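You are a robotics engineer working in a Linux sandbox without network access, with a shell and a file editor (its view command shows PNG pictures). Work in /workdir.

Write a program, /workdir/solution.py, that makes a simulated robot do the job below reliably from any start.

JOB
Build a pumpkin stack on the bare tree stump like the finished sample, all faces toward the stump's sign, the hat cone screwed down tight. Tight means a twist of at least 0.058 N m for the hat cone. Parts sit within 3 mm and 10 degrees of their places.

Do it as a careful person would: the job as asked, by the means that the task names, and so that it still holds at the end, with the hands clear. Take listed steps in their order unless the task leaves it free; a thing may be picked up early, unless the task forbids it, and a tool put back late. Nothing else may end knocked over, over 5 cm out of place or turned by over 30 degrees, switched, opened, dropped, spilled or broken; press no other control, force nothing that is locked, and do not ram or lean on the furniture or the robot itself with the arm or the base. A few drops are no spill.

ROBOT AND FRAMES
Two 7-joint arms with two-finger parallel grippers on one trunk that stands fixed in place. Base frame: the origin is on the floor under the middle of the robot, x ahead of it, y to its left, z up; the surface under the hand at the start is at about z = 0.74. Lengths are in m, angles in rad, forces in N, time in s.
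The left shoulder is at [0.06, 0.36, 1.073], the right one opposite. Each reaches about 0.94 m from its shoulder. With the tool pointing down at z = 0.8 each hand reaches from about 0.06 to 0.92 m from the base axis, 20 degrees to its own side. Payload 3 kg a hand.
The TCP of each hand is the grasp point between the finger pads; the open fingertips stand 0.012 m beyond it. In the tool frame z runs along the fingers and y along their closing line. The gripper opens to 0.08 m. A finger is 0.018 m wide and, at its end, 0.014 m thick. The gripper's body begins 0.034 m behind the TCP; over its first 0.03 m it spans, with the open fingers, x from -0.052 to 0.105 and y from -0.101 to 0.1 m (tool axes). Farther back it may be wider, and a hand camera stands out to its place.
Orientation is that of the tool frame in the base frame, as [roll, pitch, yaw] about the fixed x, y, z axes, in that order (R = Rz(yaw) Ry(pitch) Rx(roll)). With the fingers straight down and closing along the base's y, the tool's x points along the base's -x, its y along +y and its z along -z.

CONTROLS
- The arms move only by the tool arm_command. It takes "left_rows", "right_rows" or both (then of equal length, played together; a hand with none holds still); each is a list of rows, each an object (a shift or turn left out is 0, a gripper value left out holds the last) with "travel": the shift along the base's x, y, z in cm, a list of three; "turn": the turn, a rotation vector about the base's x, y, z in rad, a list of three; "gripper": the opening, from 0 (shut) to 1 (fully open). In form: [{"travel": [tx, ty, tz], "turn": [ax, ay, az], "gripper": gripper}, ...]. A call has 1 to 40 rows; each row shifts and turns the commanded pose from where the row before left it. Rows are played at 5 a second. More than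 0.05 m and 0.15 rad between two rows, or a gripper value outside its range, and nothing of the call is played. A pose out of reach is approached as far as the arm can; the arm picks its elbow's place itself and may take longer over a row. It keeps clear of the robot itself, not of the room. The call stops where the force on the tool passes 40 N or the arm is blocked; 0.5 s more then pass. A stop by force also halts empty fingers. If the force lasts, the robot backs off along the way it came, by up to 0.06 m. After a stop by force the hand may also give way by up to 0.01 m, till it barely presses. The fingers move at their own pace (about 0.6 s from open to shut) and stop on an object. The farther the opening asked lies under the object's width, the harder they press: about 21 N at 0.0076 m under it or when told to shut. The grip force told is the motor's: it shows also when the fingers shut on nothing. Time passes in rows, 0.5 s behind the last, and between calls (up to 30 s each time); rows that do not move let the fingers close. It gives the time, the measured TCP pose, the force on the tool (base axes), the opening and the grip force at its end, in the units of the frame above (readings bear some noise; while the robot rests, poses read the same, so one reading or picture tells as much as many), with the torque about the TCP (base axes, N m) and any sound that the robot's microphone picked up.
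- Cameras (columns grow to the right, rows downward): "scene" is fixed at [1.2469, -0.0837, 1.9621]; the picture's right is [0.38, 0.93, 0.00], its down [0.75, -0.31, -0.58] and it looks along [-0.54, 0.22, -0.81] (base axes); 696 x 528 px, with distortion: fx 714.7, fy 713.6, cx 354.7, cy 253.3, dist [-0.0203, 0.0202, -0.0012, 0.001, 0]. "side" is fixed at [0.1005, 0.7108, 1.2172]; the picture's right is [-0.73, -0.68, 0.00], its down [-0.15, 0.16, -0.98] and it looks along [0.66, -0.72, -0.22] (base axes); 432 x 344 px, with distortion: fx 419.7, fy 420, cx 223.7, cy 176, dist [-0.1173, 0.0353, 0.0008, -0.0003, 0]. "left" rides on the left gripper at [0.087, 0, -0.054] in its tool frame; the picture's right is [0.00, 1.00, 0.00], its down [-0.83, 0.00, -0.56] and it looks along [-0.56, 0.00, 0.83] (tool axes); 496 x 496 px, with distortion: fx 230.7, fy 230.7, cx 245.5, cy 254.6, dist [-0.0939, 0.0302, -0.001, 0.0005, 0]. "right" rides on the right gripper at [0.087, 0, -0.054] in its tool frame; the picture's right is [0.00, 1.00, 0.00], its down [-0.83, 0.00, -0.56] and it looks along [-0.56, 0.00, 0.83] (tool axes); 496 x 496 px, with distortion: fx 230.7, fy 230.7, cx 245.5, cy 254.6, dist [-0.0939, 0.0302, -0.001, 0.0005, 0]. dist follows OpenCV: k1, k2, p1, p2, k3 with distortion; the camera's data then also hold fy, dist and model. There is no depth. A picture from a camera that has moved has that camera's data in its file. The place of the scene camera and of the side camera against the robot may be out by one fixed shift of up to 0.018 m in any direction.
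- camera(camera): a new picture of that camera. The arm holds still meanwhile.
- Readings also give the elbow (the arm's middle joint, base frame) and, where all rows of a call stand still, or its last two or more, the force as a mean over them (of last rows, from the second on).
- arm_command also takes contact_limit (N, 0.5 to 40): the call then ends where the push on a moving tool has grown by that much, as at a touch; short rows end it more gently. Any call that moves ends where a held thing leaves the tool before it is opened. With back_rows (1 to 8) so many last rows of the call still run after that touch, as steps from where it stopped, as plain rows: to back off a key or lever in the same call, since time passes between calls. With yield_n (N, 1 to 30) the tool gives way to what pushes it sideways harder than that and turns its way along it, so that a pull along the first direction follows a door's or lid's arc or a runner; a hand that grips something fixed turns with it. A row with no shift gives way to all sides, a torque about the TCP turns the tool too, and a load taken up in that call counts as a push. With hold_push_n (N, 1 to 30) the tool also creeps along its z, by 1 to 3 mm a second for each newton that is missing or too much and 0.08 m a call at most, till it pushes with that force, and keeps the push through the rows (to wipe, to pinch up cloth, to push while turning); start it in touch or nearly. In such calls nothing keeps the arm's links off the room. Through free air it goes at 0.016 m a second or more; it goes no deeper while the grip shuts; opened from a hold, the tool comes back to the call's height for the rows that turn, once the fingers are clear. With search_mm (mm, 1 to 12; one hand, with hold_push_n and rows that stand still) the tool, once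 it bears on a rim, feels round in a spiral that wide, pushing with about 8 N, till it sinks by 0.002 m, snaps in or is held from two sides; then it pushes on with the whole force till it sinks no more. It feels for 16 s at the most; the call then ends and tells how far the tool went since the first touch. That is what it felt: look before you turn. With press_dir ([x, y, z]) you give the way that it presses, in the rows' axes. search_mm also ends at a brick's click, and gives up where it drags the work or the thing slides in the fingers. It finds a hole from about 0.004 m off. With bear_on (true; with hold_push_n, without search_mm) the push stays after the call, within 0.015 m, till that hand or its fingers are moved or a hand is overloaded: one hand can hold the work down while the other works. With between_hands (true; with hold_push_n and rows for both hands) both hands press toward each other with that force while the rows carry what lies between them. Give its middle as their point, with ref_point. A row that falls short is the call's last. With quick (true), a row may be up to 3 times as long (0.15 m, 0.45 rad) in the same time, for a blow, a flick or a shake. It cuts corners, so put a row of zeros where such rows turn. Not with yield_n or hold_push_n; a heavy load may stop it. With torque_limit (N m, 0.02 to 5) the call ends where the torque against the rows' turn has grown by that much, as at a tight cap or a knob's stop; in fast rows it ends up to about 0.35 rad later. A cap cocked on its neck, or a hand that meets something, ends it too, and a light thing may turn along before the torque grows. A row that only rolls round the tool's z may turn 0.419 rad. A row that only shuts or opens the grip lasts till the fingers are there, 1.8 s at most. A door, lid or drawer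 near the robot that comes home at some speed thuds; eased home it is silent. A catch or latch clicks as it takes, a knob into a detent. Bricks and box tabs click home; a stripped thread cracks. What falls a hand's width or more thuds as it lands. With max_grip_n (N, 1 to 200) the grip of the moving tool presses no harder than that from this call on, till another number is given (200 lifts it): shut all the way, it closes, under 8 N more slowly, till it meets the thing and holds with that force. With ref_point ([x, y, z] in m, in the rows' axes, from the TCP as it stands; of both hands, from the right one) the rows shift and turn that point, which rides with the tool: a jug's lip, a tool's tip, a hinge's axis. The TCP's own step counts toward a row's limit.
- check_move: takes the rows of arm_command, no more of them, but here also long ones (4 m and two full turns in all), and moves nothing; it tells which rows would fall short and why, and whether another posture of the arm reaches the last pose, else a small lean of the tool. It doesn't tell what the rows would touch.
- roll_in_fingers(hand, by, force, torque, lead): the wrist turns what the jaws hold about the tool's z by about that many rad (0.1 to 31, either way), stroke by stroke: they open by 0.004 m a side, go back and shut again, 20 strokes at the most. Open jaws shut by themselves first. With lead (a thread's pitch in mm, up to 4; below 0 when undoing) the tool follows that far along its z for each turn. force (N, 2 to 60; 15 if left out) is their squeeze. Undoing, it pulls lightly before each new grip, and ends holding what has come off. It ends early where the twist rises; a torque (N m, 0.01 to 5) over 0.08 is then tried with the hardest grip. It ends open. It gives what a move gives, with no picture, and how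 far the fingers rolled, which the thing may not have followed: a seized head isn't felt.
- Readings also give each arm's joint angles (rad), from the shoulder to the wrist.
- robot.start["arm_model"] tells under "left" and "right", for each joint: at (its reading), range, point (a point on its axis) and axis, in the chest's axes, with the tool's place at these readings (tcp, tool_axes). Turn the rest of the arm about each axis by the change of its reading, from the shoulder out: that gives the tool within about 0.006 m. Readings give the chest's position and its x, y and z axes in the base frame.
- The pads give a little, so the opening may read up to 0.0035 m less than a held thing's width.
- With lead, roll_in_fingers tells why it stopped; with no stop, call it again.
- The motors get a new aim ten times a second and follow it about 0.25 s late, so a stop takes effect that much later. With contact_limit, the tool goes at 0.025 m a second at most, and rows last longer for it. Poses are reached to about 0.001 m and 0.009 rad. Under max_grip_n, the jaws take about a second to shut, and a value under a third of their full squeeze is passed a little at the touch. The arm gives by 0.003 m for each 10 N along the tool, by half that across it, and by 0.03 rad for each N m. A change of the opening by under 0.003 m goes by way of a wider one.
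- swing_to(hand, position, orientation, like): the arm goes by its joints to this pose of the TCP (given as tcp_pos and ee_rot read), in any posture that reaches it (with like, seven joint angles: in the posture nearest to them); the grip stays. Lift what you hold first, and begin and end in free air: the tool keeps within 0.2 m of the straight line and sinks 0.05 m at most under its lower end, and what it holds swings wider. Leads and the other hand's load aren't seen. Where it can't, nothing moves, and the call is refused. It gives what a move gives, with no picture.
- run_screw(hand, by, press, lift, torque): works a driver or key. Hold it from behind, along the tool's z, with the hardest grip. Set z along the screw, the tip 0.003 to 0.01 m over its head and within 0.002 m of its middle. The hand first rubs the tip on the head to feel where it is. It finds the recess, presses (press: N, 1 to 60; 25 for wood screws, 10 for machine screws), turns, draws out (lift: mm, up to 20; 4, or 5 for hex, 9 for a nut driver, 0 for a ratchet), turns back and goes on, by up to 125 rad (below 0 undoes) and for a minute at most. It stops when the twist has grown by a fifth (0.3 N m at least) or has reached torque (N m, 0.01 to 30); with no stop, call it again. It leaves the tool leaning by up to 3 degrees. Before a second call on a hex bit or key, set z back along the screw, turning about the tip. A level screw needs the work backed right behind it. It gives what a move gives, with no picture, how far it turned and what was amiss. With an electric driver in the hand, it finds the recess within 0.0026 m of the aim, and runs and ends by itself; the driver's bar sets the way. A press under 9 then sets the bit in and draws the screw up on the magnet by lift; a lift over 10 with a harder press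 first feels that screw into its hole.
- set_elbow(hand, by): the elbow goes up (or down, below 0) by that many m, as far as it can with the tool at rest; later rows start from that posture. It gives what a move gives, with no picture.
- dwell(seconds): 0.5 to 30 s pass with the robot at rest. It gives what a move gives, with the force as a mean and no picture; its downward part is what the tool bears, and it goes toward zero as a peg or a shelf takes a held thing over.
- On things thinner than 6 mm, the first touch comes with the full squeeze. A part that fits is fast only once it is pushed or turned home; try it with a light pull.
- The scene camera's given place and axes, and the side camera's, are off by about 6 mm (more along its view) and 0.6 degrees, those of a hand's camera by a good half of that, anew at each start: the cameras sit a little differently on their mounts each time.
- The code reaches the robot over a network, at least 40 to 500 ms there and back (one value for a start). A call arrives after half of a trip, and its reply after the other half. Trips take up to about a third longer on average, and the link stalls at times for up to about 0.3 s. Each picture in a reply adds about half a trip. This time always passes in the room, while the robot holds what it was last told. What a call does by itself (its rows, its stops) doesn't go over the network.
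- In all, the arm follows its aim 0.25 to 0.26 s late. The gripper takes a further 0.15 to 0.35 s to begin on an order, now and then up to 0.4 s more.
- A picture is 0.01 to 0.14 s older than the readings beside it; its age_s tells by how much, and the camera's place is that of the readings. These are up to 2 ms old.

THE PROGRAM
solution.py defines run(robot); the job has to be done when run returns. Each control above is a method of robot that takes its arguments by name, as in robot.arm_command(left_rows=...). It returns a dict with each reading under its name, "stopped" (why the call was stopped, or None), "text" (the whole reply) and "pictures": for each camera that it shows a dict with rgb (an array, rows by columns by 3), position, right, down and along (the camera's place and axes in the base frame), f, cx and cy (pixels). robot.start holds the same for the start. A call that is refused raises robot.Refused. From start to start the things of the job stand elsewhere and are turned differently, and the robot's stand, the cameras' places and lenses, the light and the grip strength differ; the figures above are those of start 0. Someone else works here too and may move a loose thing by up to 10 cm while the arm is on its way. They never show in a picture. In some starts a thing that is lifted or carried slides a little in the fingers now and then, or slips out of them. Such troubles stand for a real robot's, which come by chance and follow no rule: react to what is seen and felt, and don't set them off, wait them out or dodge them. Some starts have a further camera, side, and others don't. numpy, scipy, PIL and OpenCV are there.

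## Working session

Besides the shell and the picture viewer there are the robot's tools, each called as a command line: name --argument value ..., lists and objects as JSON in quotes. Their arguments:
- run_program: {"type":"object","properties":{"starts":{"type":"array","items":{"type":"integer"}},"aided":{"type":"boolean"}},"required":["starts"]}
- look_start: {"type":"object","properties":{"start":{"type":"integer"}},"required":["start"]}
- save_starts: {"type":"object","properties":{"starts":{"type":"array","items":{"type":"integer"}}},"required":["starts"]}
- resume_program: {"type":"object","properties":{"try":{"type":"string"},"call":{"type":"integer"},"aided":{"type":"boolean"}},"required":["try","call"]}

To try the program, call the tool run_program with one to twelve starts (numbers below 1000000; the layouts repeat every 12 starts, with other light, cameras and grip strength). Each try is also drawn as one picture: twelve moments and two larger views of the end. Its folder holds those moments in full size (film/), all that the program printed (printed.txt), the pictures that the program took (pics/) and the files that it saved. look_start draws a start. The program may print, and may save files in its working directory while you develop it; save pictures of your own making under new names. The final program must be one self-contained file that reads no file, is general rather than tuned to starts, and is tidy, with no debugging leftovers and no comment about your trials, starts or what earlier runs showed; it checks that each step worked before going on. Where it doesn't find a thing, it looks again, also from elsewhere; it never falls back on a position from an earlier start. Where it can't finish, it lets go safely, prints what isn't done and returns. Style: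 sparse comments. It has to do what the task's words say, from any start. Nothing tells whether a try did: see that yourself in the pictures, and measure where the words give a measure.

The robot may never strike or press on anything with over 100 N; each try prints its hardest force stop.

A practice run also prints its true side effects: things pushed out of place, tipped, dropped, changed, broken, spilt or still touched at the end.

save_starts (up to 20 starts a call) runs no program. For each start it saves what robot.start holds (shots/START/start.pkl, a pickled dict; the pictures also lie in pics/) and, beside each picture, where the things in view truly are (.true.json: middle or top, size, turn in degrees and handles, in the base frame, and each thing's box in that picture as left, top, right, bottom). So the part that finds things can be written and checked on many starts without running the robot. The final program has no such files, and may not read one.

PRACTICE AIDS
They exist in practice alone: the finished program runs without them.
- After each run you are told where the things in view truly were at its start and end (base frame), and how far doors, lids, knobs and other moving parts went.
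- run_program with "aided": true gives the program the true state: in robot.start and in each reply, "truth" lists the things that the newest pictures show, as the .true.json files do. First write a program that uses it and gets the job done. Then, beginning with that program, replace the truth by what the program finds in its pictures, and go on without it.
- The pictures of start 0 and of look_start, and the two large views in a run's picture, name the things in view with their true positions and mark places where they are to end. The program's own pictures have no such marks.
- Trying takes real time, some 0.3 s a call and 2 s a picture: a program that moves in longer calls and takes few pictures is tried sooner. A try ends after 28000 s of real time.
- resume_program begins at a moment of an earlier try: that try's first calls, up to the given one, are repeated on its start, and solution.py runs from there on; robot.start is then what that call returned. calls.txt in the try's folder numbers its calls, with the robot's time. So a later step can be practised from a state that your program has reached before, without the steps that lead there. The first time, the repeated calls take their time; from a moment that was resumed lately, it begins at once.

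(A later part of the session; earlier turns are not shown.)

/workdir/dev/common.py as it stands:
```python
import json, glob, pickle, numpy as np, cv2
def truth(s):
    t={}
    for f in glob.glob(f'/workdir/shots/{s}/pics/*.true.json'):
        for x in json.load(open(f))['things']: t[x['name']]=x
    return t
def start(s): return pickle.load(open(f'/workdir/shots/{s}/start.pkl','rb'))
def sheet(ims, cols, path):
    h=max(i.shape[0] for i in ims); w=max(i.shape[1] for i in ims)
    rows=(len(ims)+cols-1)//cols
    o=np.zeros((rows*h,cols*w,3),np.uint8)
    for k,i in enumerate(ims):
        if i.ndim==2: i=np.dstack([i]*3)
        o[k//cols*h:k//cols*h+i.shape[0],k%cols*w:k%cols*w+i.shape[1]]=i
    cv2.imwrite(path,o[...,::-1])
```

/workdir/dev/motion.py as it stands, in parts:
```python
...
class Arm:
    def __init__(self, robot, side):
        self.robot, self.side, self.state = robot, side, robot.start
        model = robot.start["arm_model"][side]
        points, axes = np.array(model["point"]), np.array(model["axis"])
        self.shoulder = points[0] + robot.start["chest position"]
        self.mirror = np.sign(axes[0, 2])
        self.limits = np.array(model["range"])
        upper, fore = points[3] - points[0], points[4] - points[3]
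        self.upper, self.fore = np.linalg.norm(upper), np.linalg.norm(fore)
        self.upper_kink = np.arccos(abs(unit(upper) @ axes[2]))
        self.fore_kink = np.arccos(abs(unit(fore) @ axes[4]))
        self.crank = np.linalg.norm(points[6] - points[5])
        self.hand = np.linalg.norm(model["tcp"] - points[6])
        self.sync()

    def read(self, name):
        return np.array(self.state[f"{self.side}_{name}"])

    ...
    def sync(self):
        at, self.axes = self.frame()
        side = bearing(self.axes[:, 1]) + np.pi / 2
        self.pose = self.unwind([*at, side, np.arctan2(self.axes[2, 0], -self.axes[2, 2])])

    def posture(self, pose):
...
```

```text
hat brim low [ 0.57  -0.428  0.96   4.709  0.   ] [ 0.   0.4 -1.5] [-0.13  0.17  0.    2.52 -0.    0.45 -1.7 ] [-0.14  0.06  0.01  2.31  0.    0.77 -1.7 ] None
hat cone high [ 0.443 -0.231  1.11   4.566  0.   ] [ 0.8 -0.7  0.7] [ 0.32 -0.52  0.    2.77  0.    0.89 -1.1 ] [-0.   -0.49  0.29  2.44  0.14  1.18 -1.22] None
hat cone low [ 0.443 -0.231  0.96   4.566  0.   ] [-0.6 -0.4  1.1] [ 0.32 -0.07  0.    2.87  0.    0.34 -1.1 ] [ 0.   -0.27  0.33  2.67  0.13  0.74 -1.19] None

start 6: the program ran to its end; ended at 74 s after 40 calls; force stops 0; side effects: none; picture: runs/006_start6/film.png
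truly, at the start (base frame, m): bare tree stump middle [0.629, 0.159, 0.959], turned -99.0 degrees; large pumpkin head middle [0.836, 0.228, 0.9], turned -173.0 degrees; middle pumpkin head middle [0.668, 0.369, 0.897], turned -135.0 degrees; small pumpkin head middle [0.704, 0.268, 0.894], turned 20.0 degrees; hat brim middle [0.782, 0.112, 0.887], turned 104.0 degrees; hat cone middle [0.922, 0.301, 0.905], turned 116.0 degrees; notebook middle [0.449, 0.59, 0.886], turned 135.0 degrees; finished sample stack middle [0.799, 0.41, 0.979], turned -45.0 degrees
truly, at the end (base frame, m): bare tree stump middle [0.629, 0.159, 0.959], turned -99.0 degrees; large pumpkin head middle [0.836, 0.228, 0.9], turned -173.0 degrees; middle pumpkin head middle [0.668, 0.369, 0.897], turned -135.0 degrees; small pumpkin head middle [0.704, 0.268, 0.894], turned 20.0 degrees; hat brim middle [0.782, 0.112, 0.887], turned 104.0 degrees; hat cone middle [0.922, 0.301, 0.905], turned 116.0 degrees; finished sample stack middle [0.799, 0.41, 0.979], turned -45.0 degrees; top white drawer tower drawer middle [0.761, 0.266, 0.729], slid to 0.0 (shut 0.0, open 0.304)
truly, parts that move: top white drawer tower drawer slides from 0 (shut) to 304 (open) mm: 0 at the start, 0 to 0 on the way, 0 at the end; top drawer slides from 0 (shut) to 304 (open) mm: 0 at the start, 0 to 0 on the way, 0 at the end
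.3  0.2  1.1] [ 0.16 -0.06  0.    2.24  0.    0.8  -0.  ] [ 0.12 -0.05  0.04  1.93  0.    1.1   0.  ] None
over [0.709 0.256 1.16  4.283 0.3  ] [-0.9  1.3 -0.5] [0.14 0.21 0.   1.81 0.31 1.23 1.16] [ 0.09  0.39 -0.02  1.31  0.29  1.55  1.19] None
stump [0.629 0.159 1.1   4.402 0.   ] [-0.7 -1.9  0.3] [ 0.34  0.1   0.    2.15 -0.    0.89  1.6 ] [ 0.32  0.15  0.02  1.81 -0.01  1.18  1.61] None
stump [0.629 0.159 1.1   2.802 0.   ] [ 0.2  0.1 -0.2] [ 0.34  0.1   0.    2.15 -0.    0.89  0.  ] [ 0.23  0.15  0.12  1.8  -0.02  1.19  0.01] None
stump [0.629 0.159 1.1   1.202 0.   ] [ 0.2 -0.1 -0.7] [ 0.34  0.1   0.    2.15 -0.    0.89 -1.6 ] [ 0.14  0.15  0.21  1.8  -0.04  1.19 -1.58] None
stump [ 0.629  0.159  1.1   -0.298  0.   ] [ 0.4 -0.2  0. ] [ 0.34  0.1   0.    2.15 -0.    0.89 -3.1 ] [ 0.05  0.15  0.3   1.8  -0.05  1.18 -3.07] None
large pumpkin head high [ 0.836  0.228  1.11  -0.227  0.   ] [-23.9 -10.3  -1.9] [ 0.17  0.67  0.    1.27 -0.    1.21 -3.2 ] [ 0.13  0.98  0.21  0.46 -0.18  1.71 -3.16] None
large pumpkin head low [ 0.836  0.228  0.96  -0.227  0.   ] [-25.  -10.4  -0.8] [ 0.17  0.84  0.    1.36 -0.    0.93 -3.2 ] [ 0.08  0.83  0.17  1.11 -0.14  1.21 -3.13] None
middle pumpkin head high [0.668 0.369 1.11  0.857 0.   ] [-27.6  -6.9  -1.9] [-0.01  0.1   0.    2.12 -0.    0.91 -2.3 ] [-0.05  0.07  0.05  1.88 -0.    1.18 -2.29] None
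middle pumpkin head low [0.668 0.369 0.96  0.857 0.   ] [-23.4 -10.4   1.7] [-0.01  0.37  0.    2.2  -0.    0.57 -2.3 ] [-0.05  0.24  0.06  2.06 -0.02  0.85 -2.28] None
small pumpkin head high [0.704 0.268 1.11  1.    0.   ] [-23.8 -10.9  -4.2] [ 0.14  0.22  0.    1.96 -0.    0.96 -2.  ] [ 0.05  0.23  0.13  1.68 -0.03  1.23 -1.97] None
small pumpkin head low [0.704 0.268 0.96  1.    0.   ] [-25.6  -8.8  -0. ] [ 0.14  0.47  0.    2.03 -0.    0.64 -2.  ] [ 0.1   0.35  0.07  1.89 -0.03  0.9  -1.97] None
hat brim high [0.782 0.112 1.11  1.111 0.   ] [-25.8  -9.9  -2.3] [ 0.33  0.57  0.    1.42  0.    1.15 -1.7 ] [ 0.28  0.69  0.13  0.96 -0.08  1.49 -1.65] None
hat brim low [0.782 0.112 0.96  1.111 0.   ] [-23.2  -6.8  -0.1] [ 0.33  0.76  0.    1.51  0.    0.87 -1.7 ] [ 0.26  0.74  0.13  1.27 -0.1   1.14 -1.64] None
hat cone high [0.889 0.303 1.11  4.073 0.   ] [ -79.6 -104.3   -1.4] [0.07 0.9  0.   0.86 0.   1.37 1.  ] [ 0.23  0.99 -0.06  0.44  0.05  1.71 -0.33] None
hat cone low [0.889 0.303 0.96  4.073 0.   ] [ -78.9 -104.6   -0.5] [ 0.07  1.03  0.    1.02 -0.    1.09  1.  ] [ 0.22  0.83 -0.02  1.1   0.01  1.21 -0.33] None

start 7: the program ran to its end; ended at 58 s after 40 calls; force stops 0; side effects: none; picture: runs/006_start7/film.png
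truly, at the start (base frame, m): bare tree stump middle [0.646, 0.158, 0.959], turned 87.0 degrees; large pumpkin head middle [0.566, 0.267, 0.9], turned 89.0 degrees; middle pumpkin head middle [0.776, 0.102, 0.897], turned -24.0 degrees; small pumpkin head middle [0.753, 0.21, 0.894], turned 62.0 degrees; hat brim middle [0.83, 0.271, 0.887], turned -51.0 degrees; hat cone middle [0.918, 0.249, 0.905], turned -28.0 degrees; finished sample stack middle [0.764, 0.375, 0.979], turned -45.0 degrees; notebook middle [0.414, 0.555, 0.886], turned 135.0 degrees
truly, at the end (base frame, m): bare tree stump middle [0.646, 0.158, 0.959], turned 87.0 degrees; large pumpkin head middle [0.566, 0.267, 0.9], turned 89.0 degrees; middle pumpkin head middle [0.776, 0.102, 0.897], turned -24.0 degrees; small pumpkin head middle [0.753, 0.21, 0.894], turned 62.0 degrees; hat brim middle [0.83, 0.271, 0.887], turned -51.0 degrees; hat cone middle [0.918, 0.249, 0.905], turned -28.0 degrees; finished sample stack middle [0.764, 0.375, 0.979], turned -45.0 degrees; top white drawer tower drawer middle [0.726, 0.231, 0.729], slid to 0.0 (shut 0.0, open 0.304)
truly, parts that move: top white drawer tower drawer slides from 0 (shut) to 304 (open) mm: 0 at the start, 0 to 0 on the way, 0 at the end; top drawer slides from 0 (shut) to 304 (open) mm: 0 at the start, 0 to 0 on the way, 0 at the end
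ver [ 0.608  0.206  1.16   2.868 -0.15 ] [-1.1 -0.5  0.2] [ 0.27 -0.08  0.    2.27 -0.    0.8   0.  ] [ 0.18 -0.07  0.1   1.96  0.    1.1   0.  ] None
over [0.685 0.184 1.16  4.168 0.3  ] [ 0.6 -0.5  0.1] [0.25 0.19 0.   1.84 0.31 1.22 1.16] [0.15 0.37 0.04 1.34 0.27 1.54 1.2 ] None
stump [0.646 0.158 1.1   4.41  0.   ] [-0.4  0.2  0.4] [0.33 0.15 0.   2.09 0.   0.9  1.6 ] [ 0.31  0.2   0.02  1.74 -0.    1.2   1.6 ] None
stump [0.646 0.158 1.1   2.81  0.   ] [0.1 0.1 0. ] [ 0.33  0.15  0.    2.09  0.    0.9  -0.  ] [ 0.2   0.2   0.14  1.74 -0.03  1.2   0.02] None
stump [0.646 0.158 1.1   1.21  0.   ] [0.  0.1 0.4] [ 0.33  0.15  0.    2.09  0.    0.9  -1.6 ] [ 0.09  0.21  0.27  1.73 -0.06  1.21 -1.56] None
stump [ 0.646  0.158  1.1   -0.29   0.   ] [ 0.1 -1.   0. ] [ 0.33  0.15  0.    2.09  0.    0.9  -3.1 ] [-0.02  0.22  0.39  1.73 -0.09  1.21 -3.04] None
large pumpkin head high [ 0.566  0.267  1.11  -0.24   0.   ] [-3.  -0.1  1.4] [ 0.18 -0.16  0.    2.44 -0.    0.86 -3.2 ] [-0.13 -0.14  0.3   2.12  0.04  1.16 -3.23] None
large pumpkin head low [ 0.566  0.267  0.96  -0.24   0.   ] [-1.3 -0.9 -1.8] [ 0.18  0.17  0.    2.52 -0.    0.45 -3.2 ] [-0.11  0.06  0.3   2.32 -0.03  0.77 -3.17] None
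middle pumpkin head high [ 0.776  0.102  1.11  -0.104  0.   ] [ 0.6  0.6 -0.1] [ 0.35  0.57  0.    1.44 -0.    1.14 -2.9 ] [ 0.23  0.9   0.3   0.62 -0.23  1.65 -2.84] None
middle pumpkin head low [ 0.776  0.102  0.96  -0.104  0.   ] [ 1.  -0.2 -0.6] [ 0.35  0.76  0.    1.52 -0.    0.86 -2.9 ] [ 0.15  0.84  0.31  1.12 -0.24  1.22 -2.79] None
small pumpkin head high [0.753 0.21  1.11  0.029 0.   ] [ 0.   1.1 -0.6] [ 0.21  0.39  0.    1.71 -0.    1.04 -2.9 ] [-0.01  0.54  0.32  1.24 -0.16  1.4  -2.82] None
small pumpkin head low [0.753 0.21  0.96  0.029 0.   ] [0.6 0.4 1.7] [ 0.21  0.61  0.    1.78  0.    0.75 -2.9 ] [-0.03  0.62  0.3   1.48 -0.2   1.07 -2.79] None
hat brim high [0.83  0.271 1.11  3.727 0.   ] [-11.3  -8.8  -0.2] [ 0.11  0.62  0.    1.35 -0.    1.17  0.7 ] [ 0.16  0.98 -0.09  0.45  0.07  1.71  0.18] None
hat brim low [0.83  0.271 0.96  3.727 0.   ] [-11.6  -8.4  -1.3] [0.11 0.8  0.   1.44 0.   0.9  0.7 ] [ 0.15  0.83 -0.03  1.11  0.02  1.2   0.18] None
hat cone high [0.884 0.253 1.11  4.013 0.   ] [-64.9   7.7  -0.4] [0.13 0.9  0.   0.86 0.   1.37 1.  ] [ 0.13  0.98 -0.01  0.46  0.    1.71  0.19] None
hat cone low [0.884 0.253 0.96  4.013 0.   ] [-66.    7.5  -0.2] [ 0.13  1.03  0.    1.02 -0.    1.09  1.  ] [ 0.14  0.82 -0.01  1.11  0.    1.2   0.19] None

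start 8: the program ran to its end; ended at 48 s after 40 calls; force stops 0; side effects: none; picture: runs/006_start8/film.png
truly, at the start (base frame, m): bare tree stump middle [0.851, 0.274, 0.959], turned -22.0 degrees; large pumpkin head middle [0.649, 0.371, 0.9], turned -42.0 degrees; middle pumpkin head middle [0.648, 0.269, 0.897], turned -53.0 degrees; small pumpkin head middle [0.595, 0.317, 0.894], turned -29.0 degrees; hat brim middle [0.789, 0.173, 0.887], turned -136.0 degrees; hat cone middle [0.716, 0.394, 0.905], turned 126.0 degrees; notebook middle [0.484, 0.626, 0.886], turned 135.0 degrees; finished sample stack middle [0.834, 0.445, 0.979], turned -45.0 degrees; top drawer middle [0.479, 0.62, 0.729], slid to 0.0 (shut 0.0, open 0.304)
truly, at the end (base frame, m): bare tree stump middle [0.851, 0.274, 0.959], turned -22.0 degrees; large pumpkin head middle [0.649, 0.371, 0.9], turned -42.0 degrees; middle pumpkin head middle [0.718, 0.319, 0.897], turned -56.0 degrees; small pumpkin head middle [0.595, 0.317, 0.894], turned -29.0 degrees; hat brim middle [0.789, 0.173, 0.887], turned -136.0 degrees; hat cone middle [0.716, 0.394, 0.905], turned 126.0 degrees; notebook middle [0.484, 0.626, 0.886], turned 135.0 degrees; finished sample stack middle [0.834, 0.445, 0.979], turned -45.0 degrees; top drawer middle [0.479, 0.62, 0.729], slid to 0.0 (shut 0.0, open 0.304)
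truly, parts that move: top drawer slides from 0 (shut) to 304 (open) mm: 0 at the start, 0 to 0 on the way, 0 at the end; top white drawer tower drawer slides from 0 (shut) to 304 (open) mm: 0 at the start, 0 to 0 on the way, 0 at the end
3.058 -0.15 ] [-0.7 -0.5 -0.6] [ 0.08 -0.14  0.    2.34  0.    0.79 -0.  ] [-0.04 -0.13  0.11  2.03  0.02  1.09 -0.01] None
over [0.686 0.308 1.16  4.358 0.3  ] [-0.4  0.2  0.3] [0.06 0.12 0.   1.93 0.31 1.2  1.15] [-0.07  0.28  0.07  1.46  0.26  1.51  1.19] None
stump [0.851 0.274 1.1   4.633 0.   ] [-31.2   4.7  11.5] [ 0.11  0.71  0.    1.22 -0.    1.21  1.6 ] [0.08 0.99 0.03 0.44 0.04 1.72 1.54] None
stump [0.851 0.274 1.1   3.033 0.   ] [-33.7   6.5  10.9] [ 0.11  0.71  0.    1.22 -0.    1.21 -0.  ] [0.08 1.01 0.04 0.39 0.02 1.75 1.28] None
stump [0.851 0.274 1.1   1.433 0.   ] [-35.5   7.4   9.3] [ 0.11  0.71  0.    1.22 -0.    1.21 -1.6 ] [0.07 0.98 0.06 0.44 0.01 1.74 1.08] None
stump [ 0.851  0.274  1.1   -0.067  0.   ] [-37.6   7.    8.5] [ 0.11  0.71  0.    1.22 -0.    1.21 -3.1 ] [ 0.08  1.    0.07  0.4  -0.01  1.77  0.81] None
large pumpkin head high [ 0.649  0.371  1.11  -0.04   0.   ] [-39.3   9.    5.3] [-0.02  0.05  0.    2.19 -0.    0.9  -3.2 ] [-0.08  0.    0.03  1.94  0.04  1.23  0.66] None
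large pumpkin head low [ 0.649  0.371  0.96  -0.04   0.   ] [-36.4   6.2   8.2] [-0.02  0.33  0.    2.26 -0.    0.55 -3.2 ] [-0.07  0.16  0.03  2.14  0.05  0.88  0.65] None
middle pumpkin head high [0.648 0.269 1.11  0.088 0.   ] [-38.6   9.4  10.5] [ 0.15  0.07  0.    2.17 -0.    0.9  -2.9 ] [0.02 0.   0.11 1.93 0.05 1.23 0.97] None
middle pumpkin head low [0.648 0.269 0.96  0.088 0.   ] [-36.6   8.8  10.2] [ 0.15  0.34  0.    2.24  0.    0.56 -2.9 ] [0.03 0.16 0.11 2.13 0.04 0.87 0.96] None
small pumpkin head high [0.595 0.317 1.11  0.161 0.   ] [-38.8   6.5   8.6] [ 0.08 -0.09  0.    2.37 -0.    0.87 -2.9 ] [-0.01 -0.17  0.06  2.13  0.06  1.2   0.95] None
small pumpkin head low [0.595 0.317 0.96  0.161 0.   ] [-39.    7.3  10.2] [ 0.08  0.22  0.    2.45 -0.    0.48 -2.9 ] [-0.01 -0.    0.07  2.35  0.07  0.82  0.95] None
hat brim high [0.789 0.173 1.11  3.89  0.   ] [-142.3   85.6    8.6] [ 0.25  0.54  0.    1.48 -0.    1.12  1.  ] [-1.96 -1.53  1.05  1.74  1.48  2.04  2.07] None
hat brim low [0.789 0.173 0.96  3.89  0.   ] [-142.3   85.4    8.3] [0.25 0.73 0.   1.57 0.   0.84 1.  ] [-1.77 -1.45  1.42  1.95  1.45  1.64  2.06] None
hat cone high [0.716 0.394 1.11  3.893 0.   ] [-144.3   83.2   11.5] [-0.05  0.24  0.    1.93 -0.    0.97  0.7 ] [-2.11 -1.39  1.09  1.98  1.25  1.91  1.61] None
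hat cone low [0.716 0.394 0.96  3.893 0.   ] [-144.    86.4   10.9] [-0.05  0.48  0.    2.01 -0.    0.65  0.7 ] [-2.   -1.41  1.39  2.18  1.39  1.62  1.59] None

start 9: the program ran to its end; ended at 67 s after 40 calls; force stops 0; side effects: none; picture: runs/006_start9/film.png
truly, at the start (base frame, m): bare tree stump middle [0.746, 0.257, 0.959], turned -48.0 degrees; large pumpkin head middle [0.65, 0.349, 0.9], turned -126.0 degrees; middle pumpkin head middle [0.727, 0.115, 0.897], turned 108.0 degrees; small pumpkin head middle [0.585, 0.263, 0.894], turned -100.0 degrees; hat brim middle [0.879, 0.319, 0.887], turned -125.0 degrees; hat cone middle [0.809, 0.175, 0.905], turned 46.0 degrees; notebook middle [0.414, 0.626, 0.886], turned 135.0 degrees; finished sample stack middle [0.764, 0.445, 0.979], turned -45.0 degrees
truly, at the end (base frame, m): bare tree stump middle [0.746, 0.257, 0.959], turned -48.0 degrees; large pumpkin head middle [0.65, 0.349, 0.9], turned -126.0 degrees; middle pumpkin head middle [0.727, 0.115, 0.897], turned 108.0 degrees; small pumpkin head middle [0.585, 0.263, 0.894], turned -100.0 degrees; hat brim middle [0.879, 0.319, 0.887], turned -125.0 degrees; hat cone middle [0.809, 0.175, 0.905], turned 46.0 degrees; finished sample stack middle [0.764, 0.445, 0.979], turned -45.0 degrees; top white drawer tower drawer middle [0.726, 0.302, 0.729], slid to 0.0 (shut 0.0, open 0.304)
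truly, parts that move: top white drawer tower drawer slides from 0 (shut) to 304 (open) mm: 0 at the start, 0 to 0 on the way, 0 at the end; top drawer slides from 0 (shut) to 304 (open) mm: 0 at the start, 0 to 0 on the way, 0 at the end
0.261  1.16   2.959 -0.15 ] [-0.2 -0.8 -0.3] [ 0.18 -0.14  0.    2.34 -0.    0.79 -0.  ] [ 0.09 -0.13  0.09  2.03  0.01  1.09 -0.  ] None
over [0.677 0.246 1.16  4.259 0.3  ] [ 0.7 -0.8  0.3] [0.16 0.12 0.   1.93 0.31 1.2  1.15] [0.06 0.28 0.05 1.46 0.27 1.5  1.19] None
stump [0.746 0.257 1.1   4.593 0.   ] [ 0.3 -1.6 -0.8] [ 0.15  0.36  0.    1.79 -0.    0.99  1.6 ] [ 0.18  0.46 -0.03  1.36  0.01  1.32  1.6 ] None
stump [0.746 0.257 1.1   2.993 0.   ] [ 0.2 -0.3  0.1] [ 0.15  0.36  0.    1.79 -0.    0.99 -0.  ] [ 0.02  0.46  0.17  1.36 -0.08  1.33  0.04] None
stump [0.746 0.257 1.1   1.393 0.   ] [ 0.1 -0.9  0.3] [ 0.15  0.36  0.    1.79 -0.    0.99 -1.6 ] [-0.13  0.48  0.38  1.36 -0.18  1.34 -1.5 ] None
stump [ 0.746  0.257  1.1   -0.107  0.   ] [ 0.  -0.7  0.4] [ 0.15  0.36  0.    1.79 -0.    0.99 -3.1 ] [-0.29  0.52  0.59  1.35 -0.29  1.35 -2.95] None
large pumpkin head high [ 0.65   0.349  1.11  -0.077  0.   ] [-0.2 -0.4 -1.1] [ 0.02  0.05  0.    2.19 -0.    0.9  -3.2 ] [-0.55  0.12  0.59  1.84 -0.07  1.19 -3.15] None
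large pumpkin head low [ 0.65   0.349  0.96  -0.077  0.   ] [-0.3 -0.6 -1. ] [ 0.02  0.33  0.    2.26 -0.    0.55 -3.2 ] [-0.55  0.3   0.59  2.04 -0.22  0.86 -3.05] None
middle pumpkin head high [0.727 0.115 1.11  0.79  0.   ] [-0.6  0.8 -1.1] [ 0.35  0.4   0.    1.7  -0.    1.04 -2.  ] [-0.03  0.59  0.56  1.22 -0.3   1.42 -1.86] None
middle pumpkin head low [0.727 0.115 0.96  0.79  0.   ] [ 0.5  0.9 -0.7] [ 0.35  0.61  0.    1.78 -0.    0.75 -2.  ] [-0.04  0.68  0.52  1.47 -0.35  1.1  -1.81] None
small pumpkin head high [0.585 0.263 1.11  0.659 0.   ] [-0.7  0.3  0.3] [ 0.18 -0.1   0.    2.38 -0.    0.87 -2.3 ] [-0.36 -0.08  0.53  2.05  0.04  1.16 -2.33] None
small pumpkin head low [0.585 0.263 0.96  0.659 0.   ] [ 0.7 -1.5 -0.1] [ 0.18  0.21  0.    2.46  0.    0.47 -2.3 ] [-0.33  0.12  0.52  2.24 -0.09  0.79 -2.23] None
hat brim high [0.879 0.319 1.11  3.792 0.   ] [-55.4 -11.   -0.3] [0.05 0.83 0.   0.99 0.   1.32 0.7 ] [ 0.02  0.96  0.17  0.48 -0.13  1.7   0.18] None
hat brim low [0.879 0.319 0.96  3.792 0.   ] [-54.4 -12.   -1.3] [ 0.05  0.98  0.    1.12 -0.    1.04  0.7 ] [-0.02  0.84  0.14  1.09 -0.11  1.22  0.2 ] None
hat cone high [0.809 0.175 1.11  1.5   0.   ] [-54.6 -11.2   0.2] [ 0.24  0.61  0.    1.37 -0.    1.16 -1.4 ] [-0.01  0.61  0.44  1.14 -0.26  1.44 -1.82] None
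hat cone low [0.809 0.175 0.96  1.5   0.   ] [-55.2 -10.2  -2.2] [ 0.24  0.79  0.    1.46 -0.    0.89 -1.4 ] [-0.04  0.69  0.41  1.42 -0.29  1.1  -1.78] None

start 10: the program ran to its end; ended at 66 s after 40 calls; force stops 0; side effects: none; picture: runs/006_start10/film.png
truly, at the start (base frame, m): bare tree stump middle [0.529, -0.333, 0.959], turned 82.0 degrees; large pumpkin head middle [0.567, -0.219, 0.9], turned -48.0 degrees; middle pumpkin head middle [0.655, -0.32, 0.897], turned 172.0 degrees; small pumpkin head middle [0.46, -0.225, 0.894], turned 168.0 degrees; hat brim middle [0.674, -0.437, 0.887], turned 85.0 degrees; hat cone middle [0.658, -0.253, 0.905], turned 5.0 degrees; notebook middle [0.635, 0.15, 0.886], turned 90.0 degrees; finished sample stack middle [0.755, -0.225, 0.979], turned -90.0 degrees
truly, at the end (base frame, m): bare tree stump middle [0.529, -0.333, 0.959], turned 82.0 degrees; large pumpkin head middle [0.567, -0.219, 0.9], turned -48.0 degrees; middle pumpkin head middle [0.655, -0.32, 0.897], turned 172.0 degrees; small pumpkin head middle [0.46, -0.225, 0.894], turned 168.0 degrees; hat brim middle [0.674, -0.437, 0.887], turned 85.0 degrees; hat cone middle [0.658, -0.253, 0.905], turned 5.0 degrees; finished sample stack middle [0.755, -0.225, 0.979], turned -90.0 degrees; top white drawer tower drawer middle [0.627, -0.3, 0.729], slid to 0.0 (shut 0.0, open 0.304)
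truly, parts that move: top white drawer tower drawer slides from 0 (shut) to 304 (open) mm: 0 at the start, 0 to 0 on the way, 0 at the end; top drawer slides from 0 (shut) to 304 (open) mm: 0 at the start, 0 to 0 on the way, 0 at the end; second white drawer tower drawer slides from 0 (shut) to 304 (open) mm: 0 at the start, 0 to 0 on the way, 0 at the end
17 -0.55  0.    2.72  0.    0.83  0.  ] [-0.06 -0.55  0.2   2.41  0.12  1.12 -0.1 ] None
over [ 0.553 -0.274  1.16   2.014  0.3  ] [-0.3 -0.5  0.9] [ 0.15 -0.25  0.    2.36  0.32  1.14  1.13] [-0.25 -0.14  0.3   1.98  0.32  1.42  1.1 ] None
stump [ 0.529 -0.333  1.1    1.6    0.   ] [0.8 2.  0.7] [ 0.06 -0.28  0.    2.59 -0.    0.83  1.6 ] [-0.32 -0.27  0.35  2.27  0.1   1.12  1.52] None
stump [ 0.529 -0.333  1.1    3.2    0.   ] [ 0.   0.3 -0.2] [ 0.06 -0.28  0.    2.59 -0.    0.83  0.  ] [-0.13 -0.26  0.17  2.28  0.05  1.12 -0.04] None
stump [ 0.529 -0.333  1.1    4.8    0.   ] [ 0.3  0.2 -0.4] [ 0.06 -0.28  0.    2.59 -0.    0.83 -1.6 ] [ 0.01 -0.26  0.05  2.28  0.01  1.12 -1.61] None
stump [ 0.529 -0.333  1.1    6.3    0.   ] [-0.3 -0.4 -0.2] [ 0.06 -0.28  0.    2.59 -0.    0.83 -3.1 ] [ 0.18 -0.26 -0.12  2.28 -0.03  1.12 -3.08] None
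large pumpkin head high [ 0.567 -0.219  1.11   5.113  0.   ] [-0.5  1.  -1.5] [ 0.27 -0.13  0.    2.4   0.    0.86 -1.7 ] [ 0.18 -0.09  0.09  2.08  0.01  1.16 -1.7 ] None
large pumpkin head low [ 0.567 -0.219  0.96   5.113  0.   ] [ 0.4  1.5 -0.3] [ 0.27  0.2   0.    2.48  0.    0.46 -1.7 ] [ 0.18  0.09  0.09  2.27 -0.01  0.78 -1.69] None
middle pumpkin head high [ 0.655 -0.32   1.11   6.409  0.   ] [-0.5  0.2 -0.4] [ 0.07  0.07  0.    2.17  0.    0.91 -3.2 ] [ 0.07  0.12 -0.    1.82  0.01  1.2  -3.21] None
middle pumpkin head low [ 0.655 -0.32   0.96   6.409  0.   ] [-1.3  0.4 -0.9] [ 0.07  0.35  0.    2.24  0.    0.56 -3.2 ] [ 0.06  0.27  0.    2.02  0.    0.85 -3.2 ] None
small pumpkin head high [ 0.46  -0.225  1.11   4.568  0.   ] [ 0.4 -0.2 -0.2] [ 0.33 -0.45  0.    2.72  0.    0.87 -1.1 ] [ 0.07 -0.42  0.23  2.4   0.1   1.16 -1.19] None
small pumpkin head low [ 0.46  -0.225  0.96   4.568  0.   ] [ 0.2 -0.1 -1.4] [ 0.33 -0.03  0.    2.82  0.    0.36 -1.1 ] [ 0.07 -0.21  0.26  2.62  0.08  0.72 -1.16] None
hat brim high [ 0.674 -0.437  1.11   4.717  0.   ] [ 1.1 -0.4  0.8] [-0.12  0.13  0.    2.08  0.    0.93 -1.7 ] [-0.13  0.2   0.    1.71  0.    1.23 -1.7 ] None
hat brim low [ 0.674 -0.437  0.96   4.717  0.   ] [ 0.7 -0.1  0.8] [-0.12  0.39  0.    2.16  0.    0.59 -1.7 ] [-0.13  0.33  0.    1.92 -0.    0.89 -1.7 ] None
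hat cone high [ 0.658 -0.253  1.11   3.219  0.   ] [-0.7 -1.  -0.8] [0.18 0.1  0.   2.12 0.   0.92 0.1 ] [ 0.13  0.15  0.05  1.77 -0.01  1.21  0.11] None
hat cone low [ 0.658 -0.253  0.96   3.219  0.   ] [0.9 0.1 0.1] [0.18 0.37 0.   2.2  0.   0.57 0.1 ] [ 0.13  0.3   0.05  1.96 -0.02  0.87  0.11] None

start 11: the program ran to its end; ended at 58 s after 40 calls; force stops 0; side effects: none; picture: runs/006_start11/film.png
truly, at the start (base frame, m): bare tree stump middle [0.514, -0.337, 0.959], turned 91.0 degrees; large pumpkin head middle [0.433, -0.206, 0.9], turned 30.0 degrees; middle pumpkin head middle [0.554, -0.237, 0.897], turned -172.0 degrees; small pumpkin head middle [0.689, -0.399, 0.894], turned 30.0 degrees; hat brim middle [0.496, -0.436, 0.887], turned -2.0 degrees; hat cone middle [0.424, -0.279, 0.905], turned 7.0 degrees; notebook middle [0.585, 0.15, 0.886], turned 90.0 degrees; finished sample stack middle [0.705, -0.225, 0.979], turned -90.0 degrees
truly, at the end (base frame, m): bare tree stump middle [0.514, -0.337, 0.959], turned 91.0 degrees; large pumpkin head middle [0.433, -0.206, 0.9], turned 30.0 degrees; middle pumpkin head middle [0.554, -0.237, 0.897], turned -172.0 degrees; small pumpkin head middle [0.689, -0.399, 0.894], turned 30.0 degrees; hat brim middle [0.496, -0.436, 0.887], turned -2.0 degrees; hat cone middle [0.424, -0.279, 0.905], turned 7.0 degrees; finished sample stack middle [0.705, -0.225, 0.979], turned -90.0 degrees; top white drawer tower drawer middle [0.577, -0.3, 0.729], slid to 0.0 (shut 0.0, open 0.304)
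truly, parts that move: top white drawer tower drawer slides from 0 (shut) to 304 (open) mm: 0 at the start, 0 to 0 on the way, 0 at the end; top drawer slides from 0 (shut) to 304 (open) mm: 0 at the start, 0 to 0 on the way, 0 at the end
  2.74  0.    0.83  0.  ] [-0.12 -0.57  0.22  2.43  0.14  1.13 -0.11] None
over [ 0.548 -0.295  1.16   1.975  0.3  ] [-0.  -0.   0.1] [ 0.11 -0.28  0.    2.39  0.32  1.14  1.13] [-0.33 -0.16  0.33  2.01  0.33  1.42  1.09] None
stump [ 0.514 -0.337  1.1    1.592  0.   ] [ 0.1  0.3 -0.3] [ 0.05 -0.32  0.    2.64  0.    0.83  1.6 ] [-0.43 -0.34  0.44  2.32  0.16  1.13  1.47] None
stump [ 0.514 -0.337  1.1    3.192  0.   ] [-0.2 -0.8 -0.1] [ 0.05 -0.32  0.    2.64  0.    0.83  0.  ] [-0.19 -0.31  0.22  2.32  0.08  1.13 -0.06] None
stump [ 0.514 -0.337  1.1    4.792  0.   ] [-0.8  0.1 -0.2] [ 0.05 -0.32  0.    2.64  0.    0.83 -1.6 ] [ 0.02 -0.3   0.02  2.32  0.01  1.12 -1.61] None
stump [ 0.514 -0.337  1.1    6.292  0.   ] [-0.8  0.3 -0.2] [ 0.05 -0.32  0.    2.64  0.    0.83 -3.1 ] [ 0.18 -0.31 -0.12  2.33 -0.04  1.12 -3.06] None
large pumpkin head high [ 0.433 -0.206  1.11   6.133  0.   ] [-3.4  1.1 -0.7] [ 0.39 -0.52  0.    2.77  0.    0.89 -2.6 ] [ 0.3  -0.48  0.09  2.46  0.05  1.16 -2.64] None
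large pumpkin head low [ 0.433 -0.206  0.96   6.133  0.   ] [0.9 0.8 0.3] [ 0.39 -0.07  0.    2.87  0.    0.34 -2.6 ] [ 0.3  -0.26  0.09  2.67  0.04  0.72 -2.63] None
middle pumpkin head high [ 0.554 -0.237  1.11   5.086  0.   ] [-0.3 -1.3 -0.2] [ 0.24 -0.18  0.    2.46  0.    0.86 -1.7 ] [ 0.09 -0.14  0.14  2.13  0.02  1.15 -1.72] None
middle pumpkin head low [ 0.554 -0.237  0.96   5.086  0.   ] [-0.5 -0.4 -0.2] [ 0.24  0.16  0.    2.54  0.    0.44 -1.7 ] [ 0.1   0.04  0.14  2.34 -0.01  0.77 -1.7 ] None
small pumpkin head high [ 0.689 -0.399  1.11   3.28   0.   ] [-0.6 -0.4  0.6] [-0.06  0.17  0.    2.04  0.    0.94 -0.2 ] [-0.04  0.23 -0.03  1.67  0.01  1.25 -0.2 ] None
small pumpkin head low [ 0.689 -0.399  0.96   3.28   0.   ] [ 0.7 -0.3  0.8] [-0.06  0.42  0.    2.11  0.    0.61 -0.2 ] [-0.04  0.36 -0.02  1.87  0.01  0.91 -0.21] None
hat brim high [ 0.496 -0.436  1.11   4.369  0.   ] [ 0.2  0.6 -0.4] [-0.17 -0.38  0.    2.66  0.    0.86 -1.4 ] [-0.11 -0.35 -0.06  2.34 -0.02  1.15 -1.38] None
hat brim low [ 0.496 -0.436  0.96   4.369  0.   ] [-0.5  0.5 -1.3] [-0.17  0.02  0.    2.75  0.    0.37 -1.4 ] [-0.1  -0.14 -0.08  2.56 -0.01  0.73 -1.39] None
hat cone high [ 0.424 -0.279  1.11   2.661  0.   ] [-0.3  0.2 -0.2] [ 0.22 -0.64  0.    2.86  0.    0.92  0.7 ] [-0.25 -0.63  0.4   2.52  0.25  1.22  0.48] None
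hat cone low [ 0.424 -0.279  0.96   2.661  0.   ] [0.6 0.3 0.5] [ 0.22 -0.15  0.    2.97  0.    0.32  0.7 ] [-0.25 -0.4   0.5   2.76  0.27  0.76  0.5 ] None
```

```bash
cd /workdir/dev; python - <<'E'
import re
s=open('motion.py').read()
s=s.replace('''        self.crank = np.linalg.norm(points[6] - points[5])
        self.hand = np.linalg.norm(model["tcp"] - points[6])
''','''        self.crank = np.linalg.norm(np.cross(points[6] - points[5], axes[6]))
        self.hand = abs((model["tcp"] - points[5]) @ axes[6])
''')
open('motion.py','w').write(s)
E
python - <<'E'
from common import *
from motion import *
import types
ims=[]
for s in range(12):
    L=pickle.load(open(f'../runs/006_start{s}/log.pkl','rb'))
    side=list(L[1][1]['pictures'])[0]
    a=Arm(types.SimpleNamespace(start=L[0][1]),side)
    for k,(t,r,S) in enumerate(L[1:]):
        a.state=S;a.sync(); q,sl=a.posture(a.pose)
        if s in (0,7) and (sl<0.02 or k<3): print(s,t,np.round(q,2),np.round(a.read('joint angles'),2),round(sl,4),[l[:150] for l in S['text'].split('\n') if not l.startswith(('left_','right_','chest','clock','left j'))])
    ims.append(L[1][1]['pictures'][side]['rgb'])
sheet(ims,4,'a.png')
E
```

```text
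0 over [0.19 0.77 0.   0.55 0.   2.01 0.  ] [ 0.16  0.81  0.1   0.48 -0.07  2.04  0.02] 0.0006 ['left hand out of reach, approached as far as the arm can: row 10 (row 10: the arm is stretched; short by 0.016 m and 0.017 rad)']
0 over [ 0.19  0.02  0.    1.86 -0.    1.11  0.  ] [0.08 0.02 0.11 1.86 0.   1.11 0.  ] 0.1654 []
0 over [0.11 0.48 0.   1.17 0.27 1.59 1.22] [0.08 0.48 0.04 1.17 0.26 1.59 1.23] 0.0437 []
0 large pumpkin head high [ 0.18  0.94  0.    0.54  0.    1.68 -2.79] [ 0.06  1.01  0.44  0.44 -0.37  1.74 -2.72] 0.0004 ['left hand out of reach, approached as far as the arm can: row 3 (row 3: the arm is stretched; short by 0.02 m and 0.07 rad)']
7 over [0.28 0.52 0.   0.97 0.   1.85 0.  ] [ 0.22  0.52  0.1   0.97 -0.04  1.85  0.03] 0.0225 []
7 over [ 0.28 -0.07  0.    1.96 -0.    1.1   0.01] [ 0.18 -0.07  0.1   1.96  0.    1.1   0.  ] 0.1906 []
7 over [0.19 0.37 0.   1.34 0.28 1.54 1.19] [0.15 0.37 0.04 1.34 0.27 1.54 1.2 ] 0.0674 []
7 middle pumpkin head high [ 0.34  0.88  0.    0.63  0.    1.64 -2.9 ] [ 0.23  0.9   0.3   0.62 -0.23  1.65 -2.84] 0.0024 []
7 hat brim high [ 0.13  0.93  0.    0.53 -0.    1.67  0.19] [ 0.16  0.98 -0.09  0.45  0.07  1.71  0.18] 0.0004 ['left hand out of reach, approached as far as the arm can: row 23 (row 23: the arm is stretched; short by 0.004 m and 0.087 rad)']
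7 hat cone high [ 0.13  0.94  0.    0.52 -0.    1.68  0.19] [ 0.13  0.98 -0.01  0.46  0.    1.71  0.19] 0.0002 ['left hand out of reach, approached as far as the arm can: row 1 (row 1: the arm is stretched; short by 0.028 m and 0.14 rad)']
```

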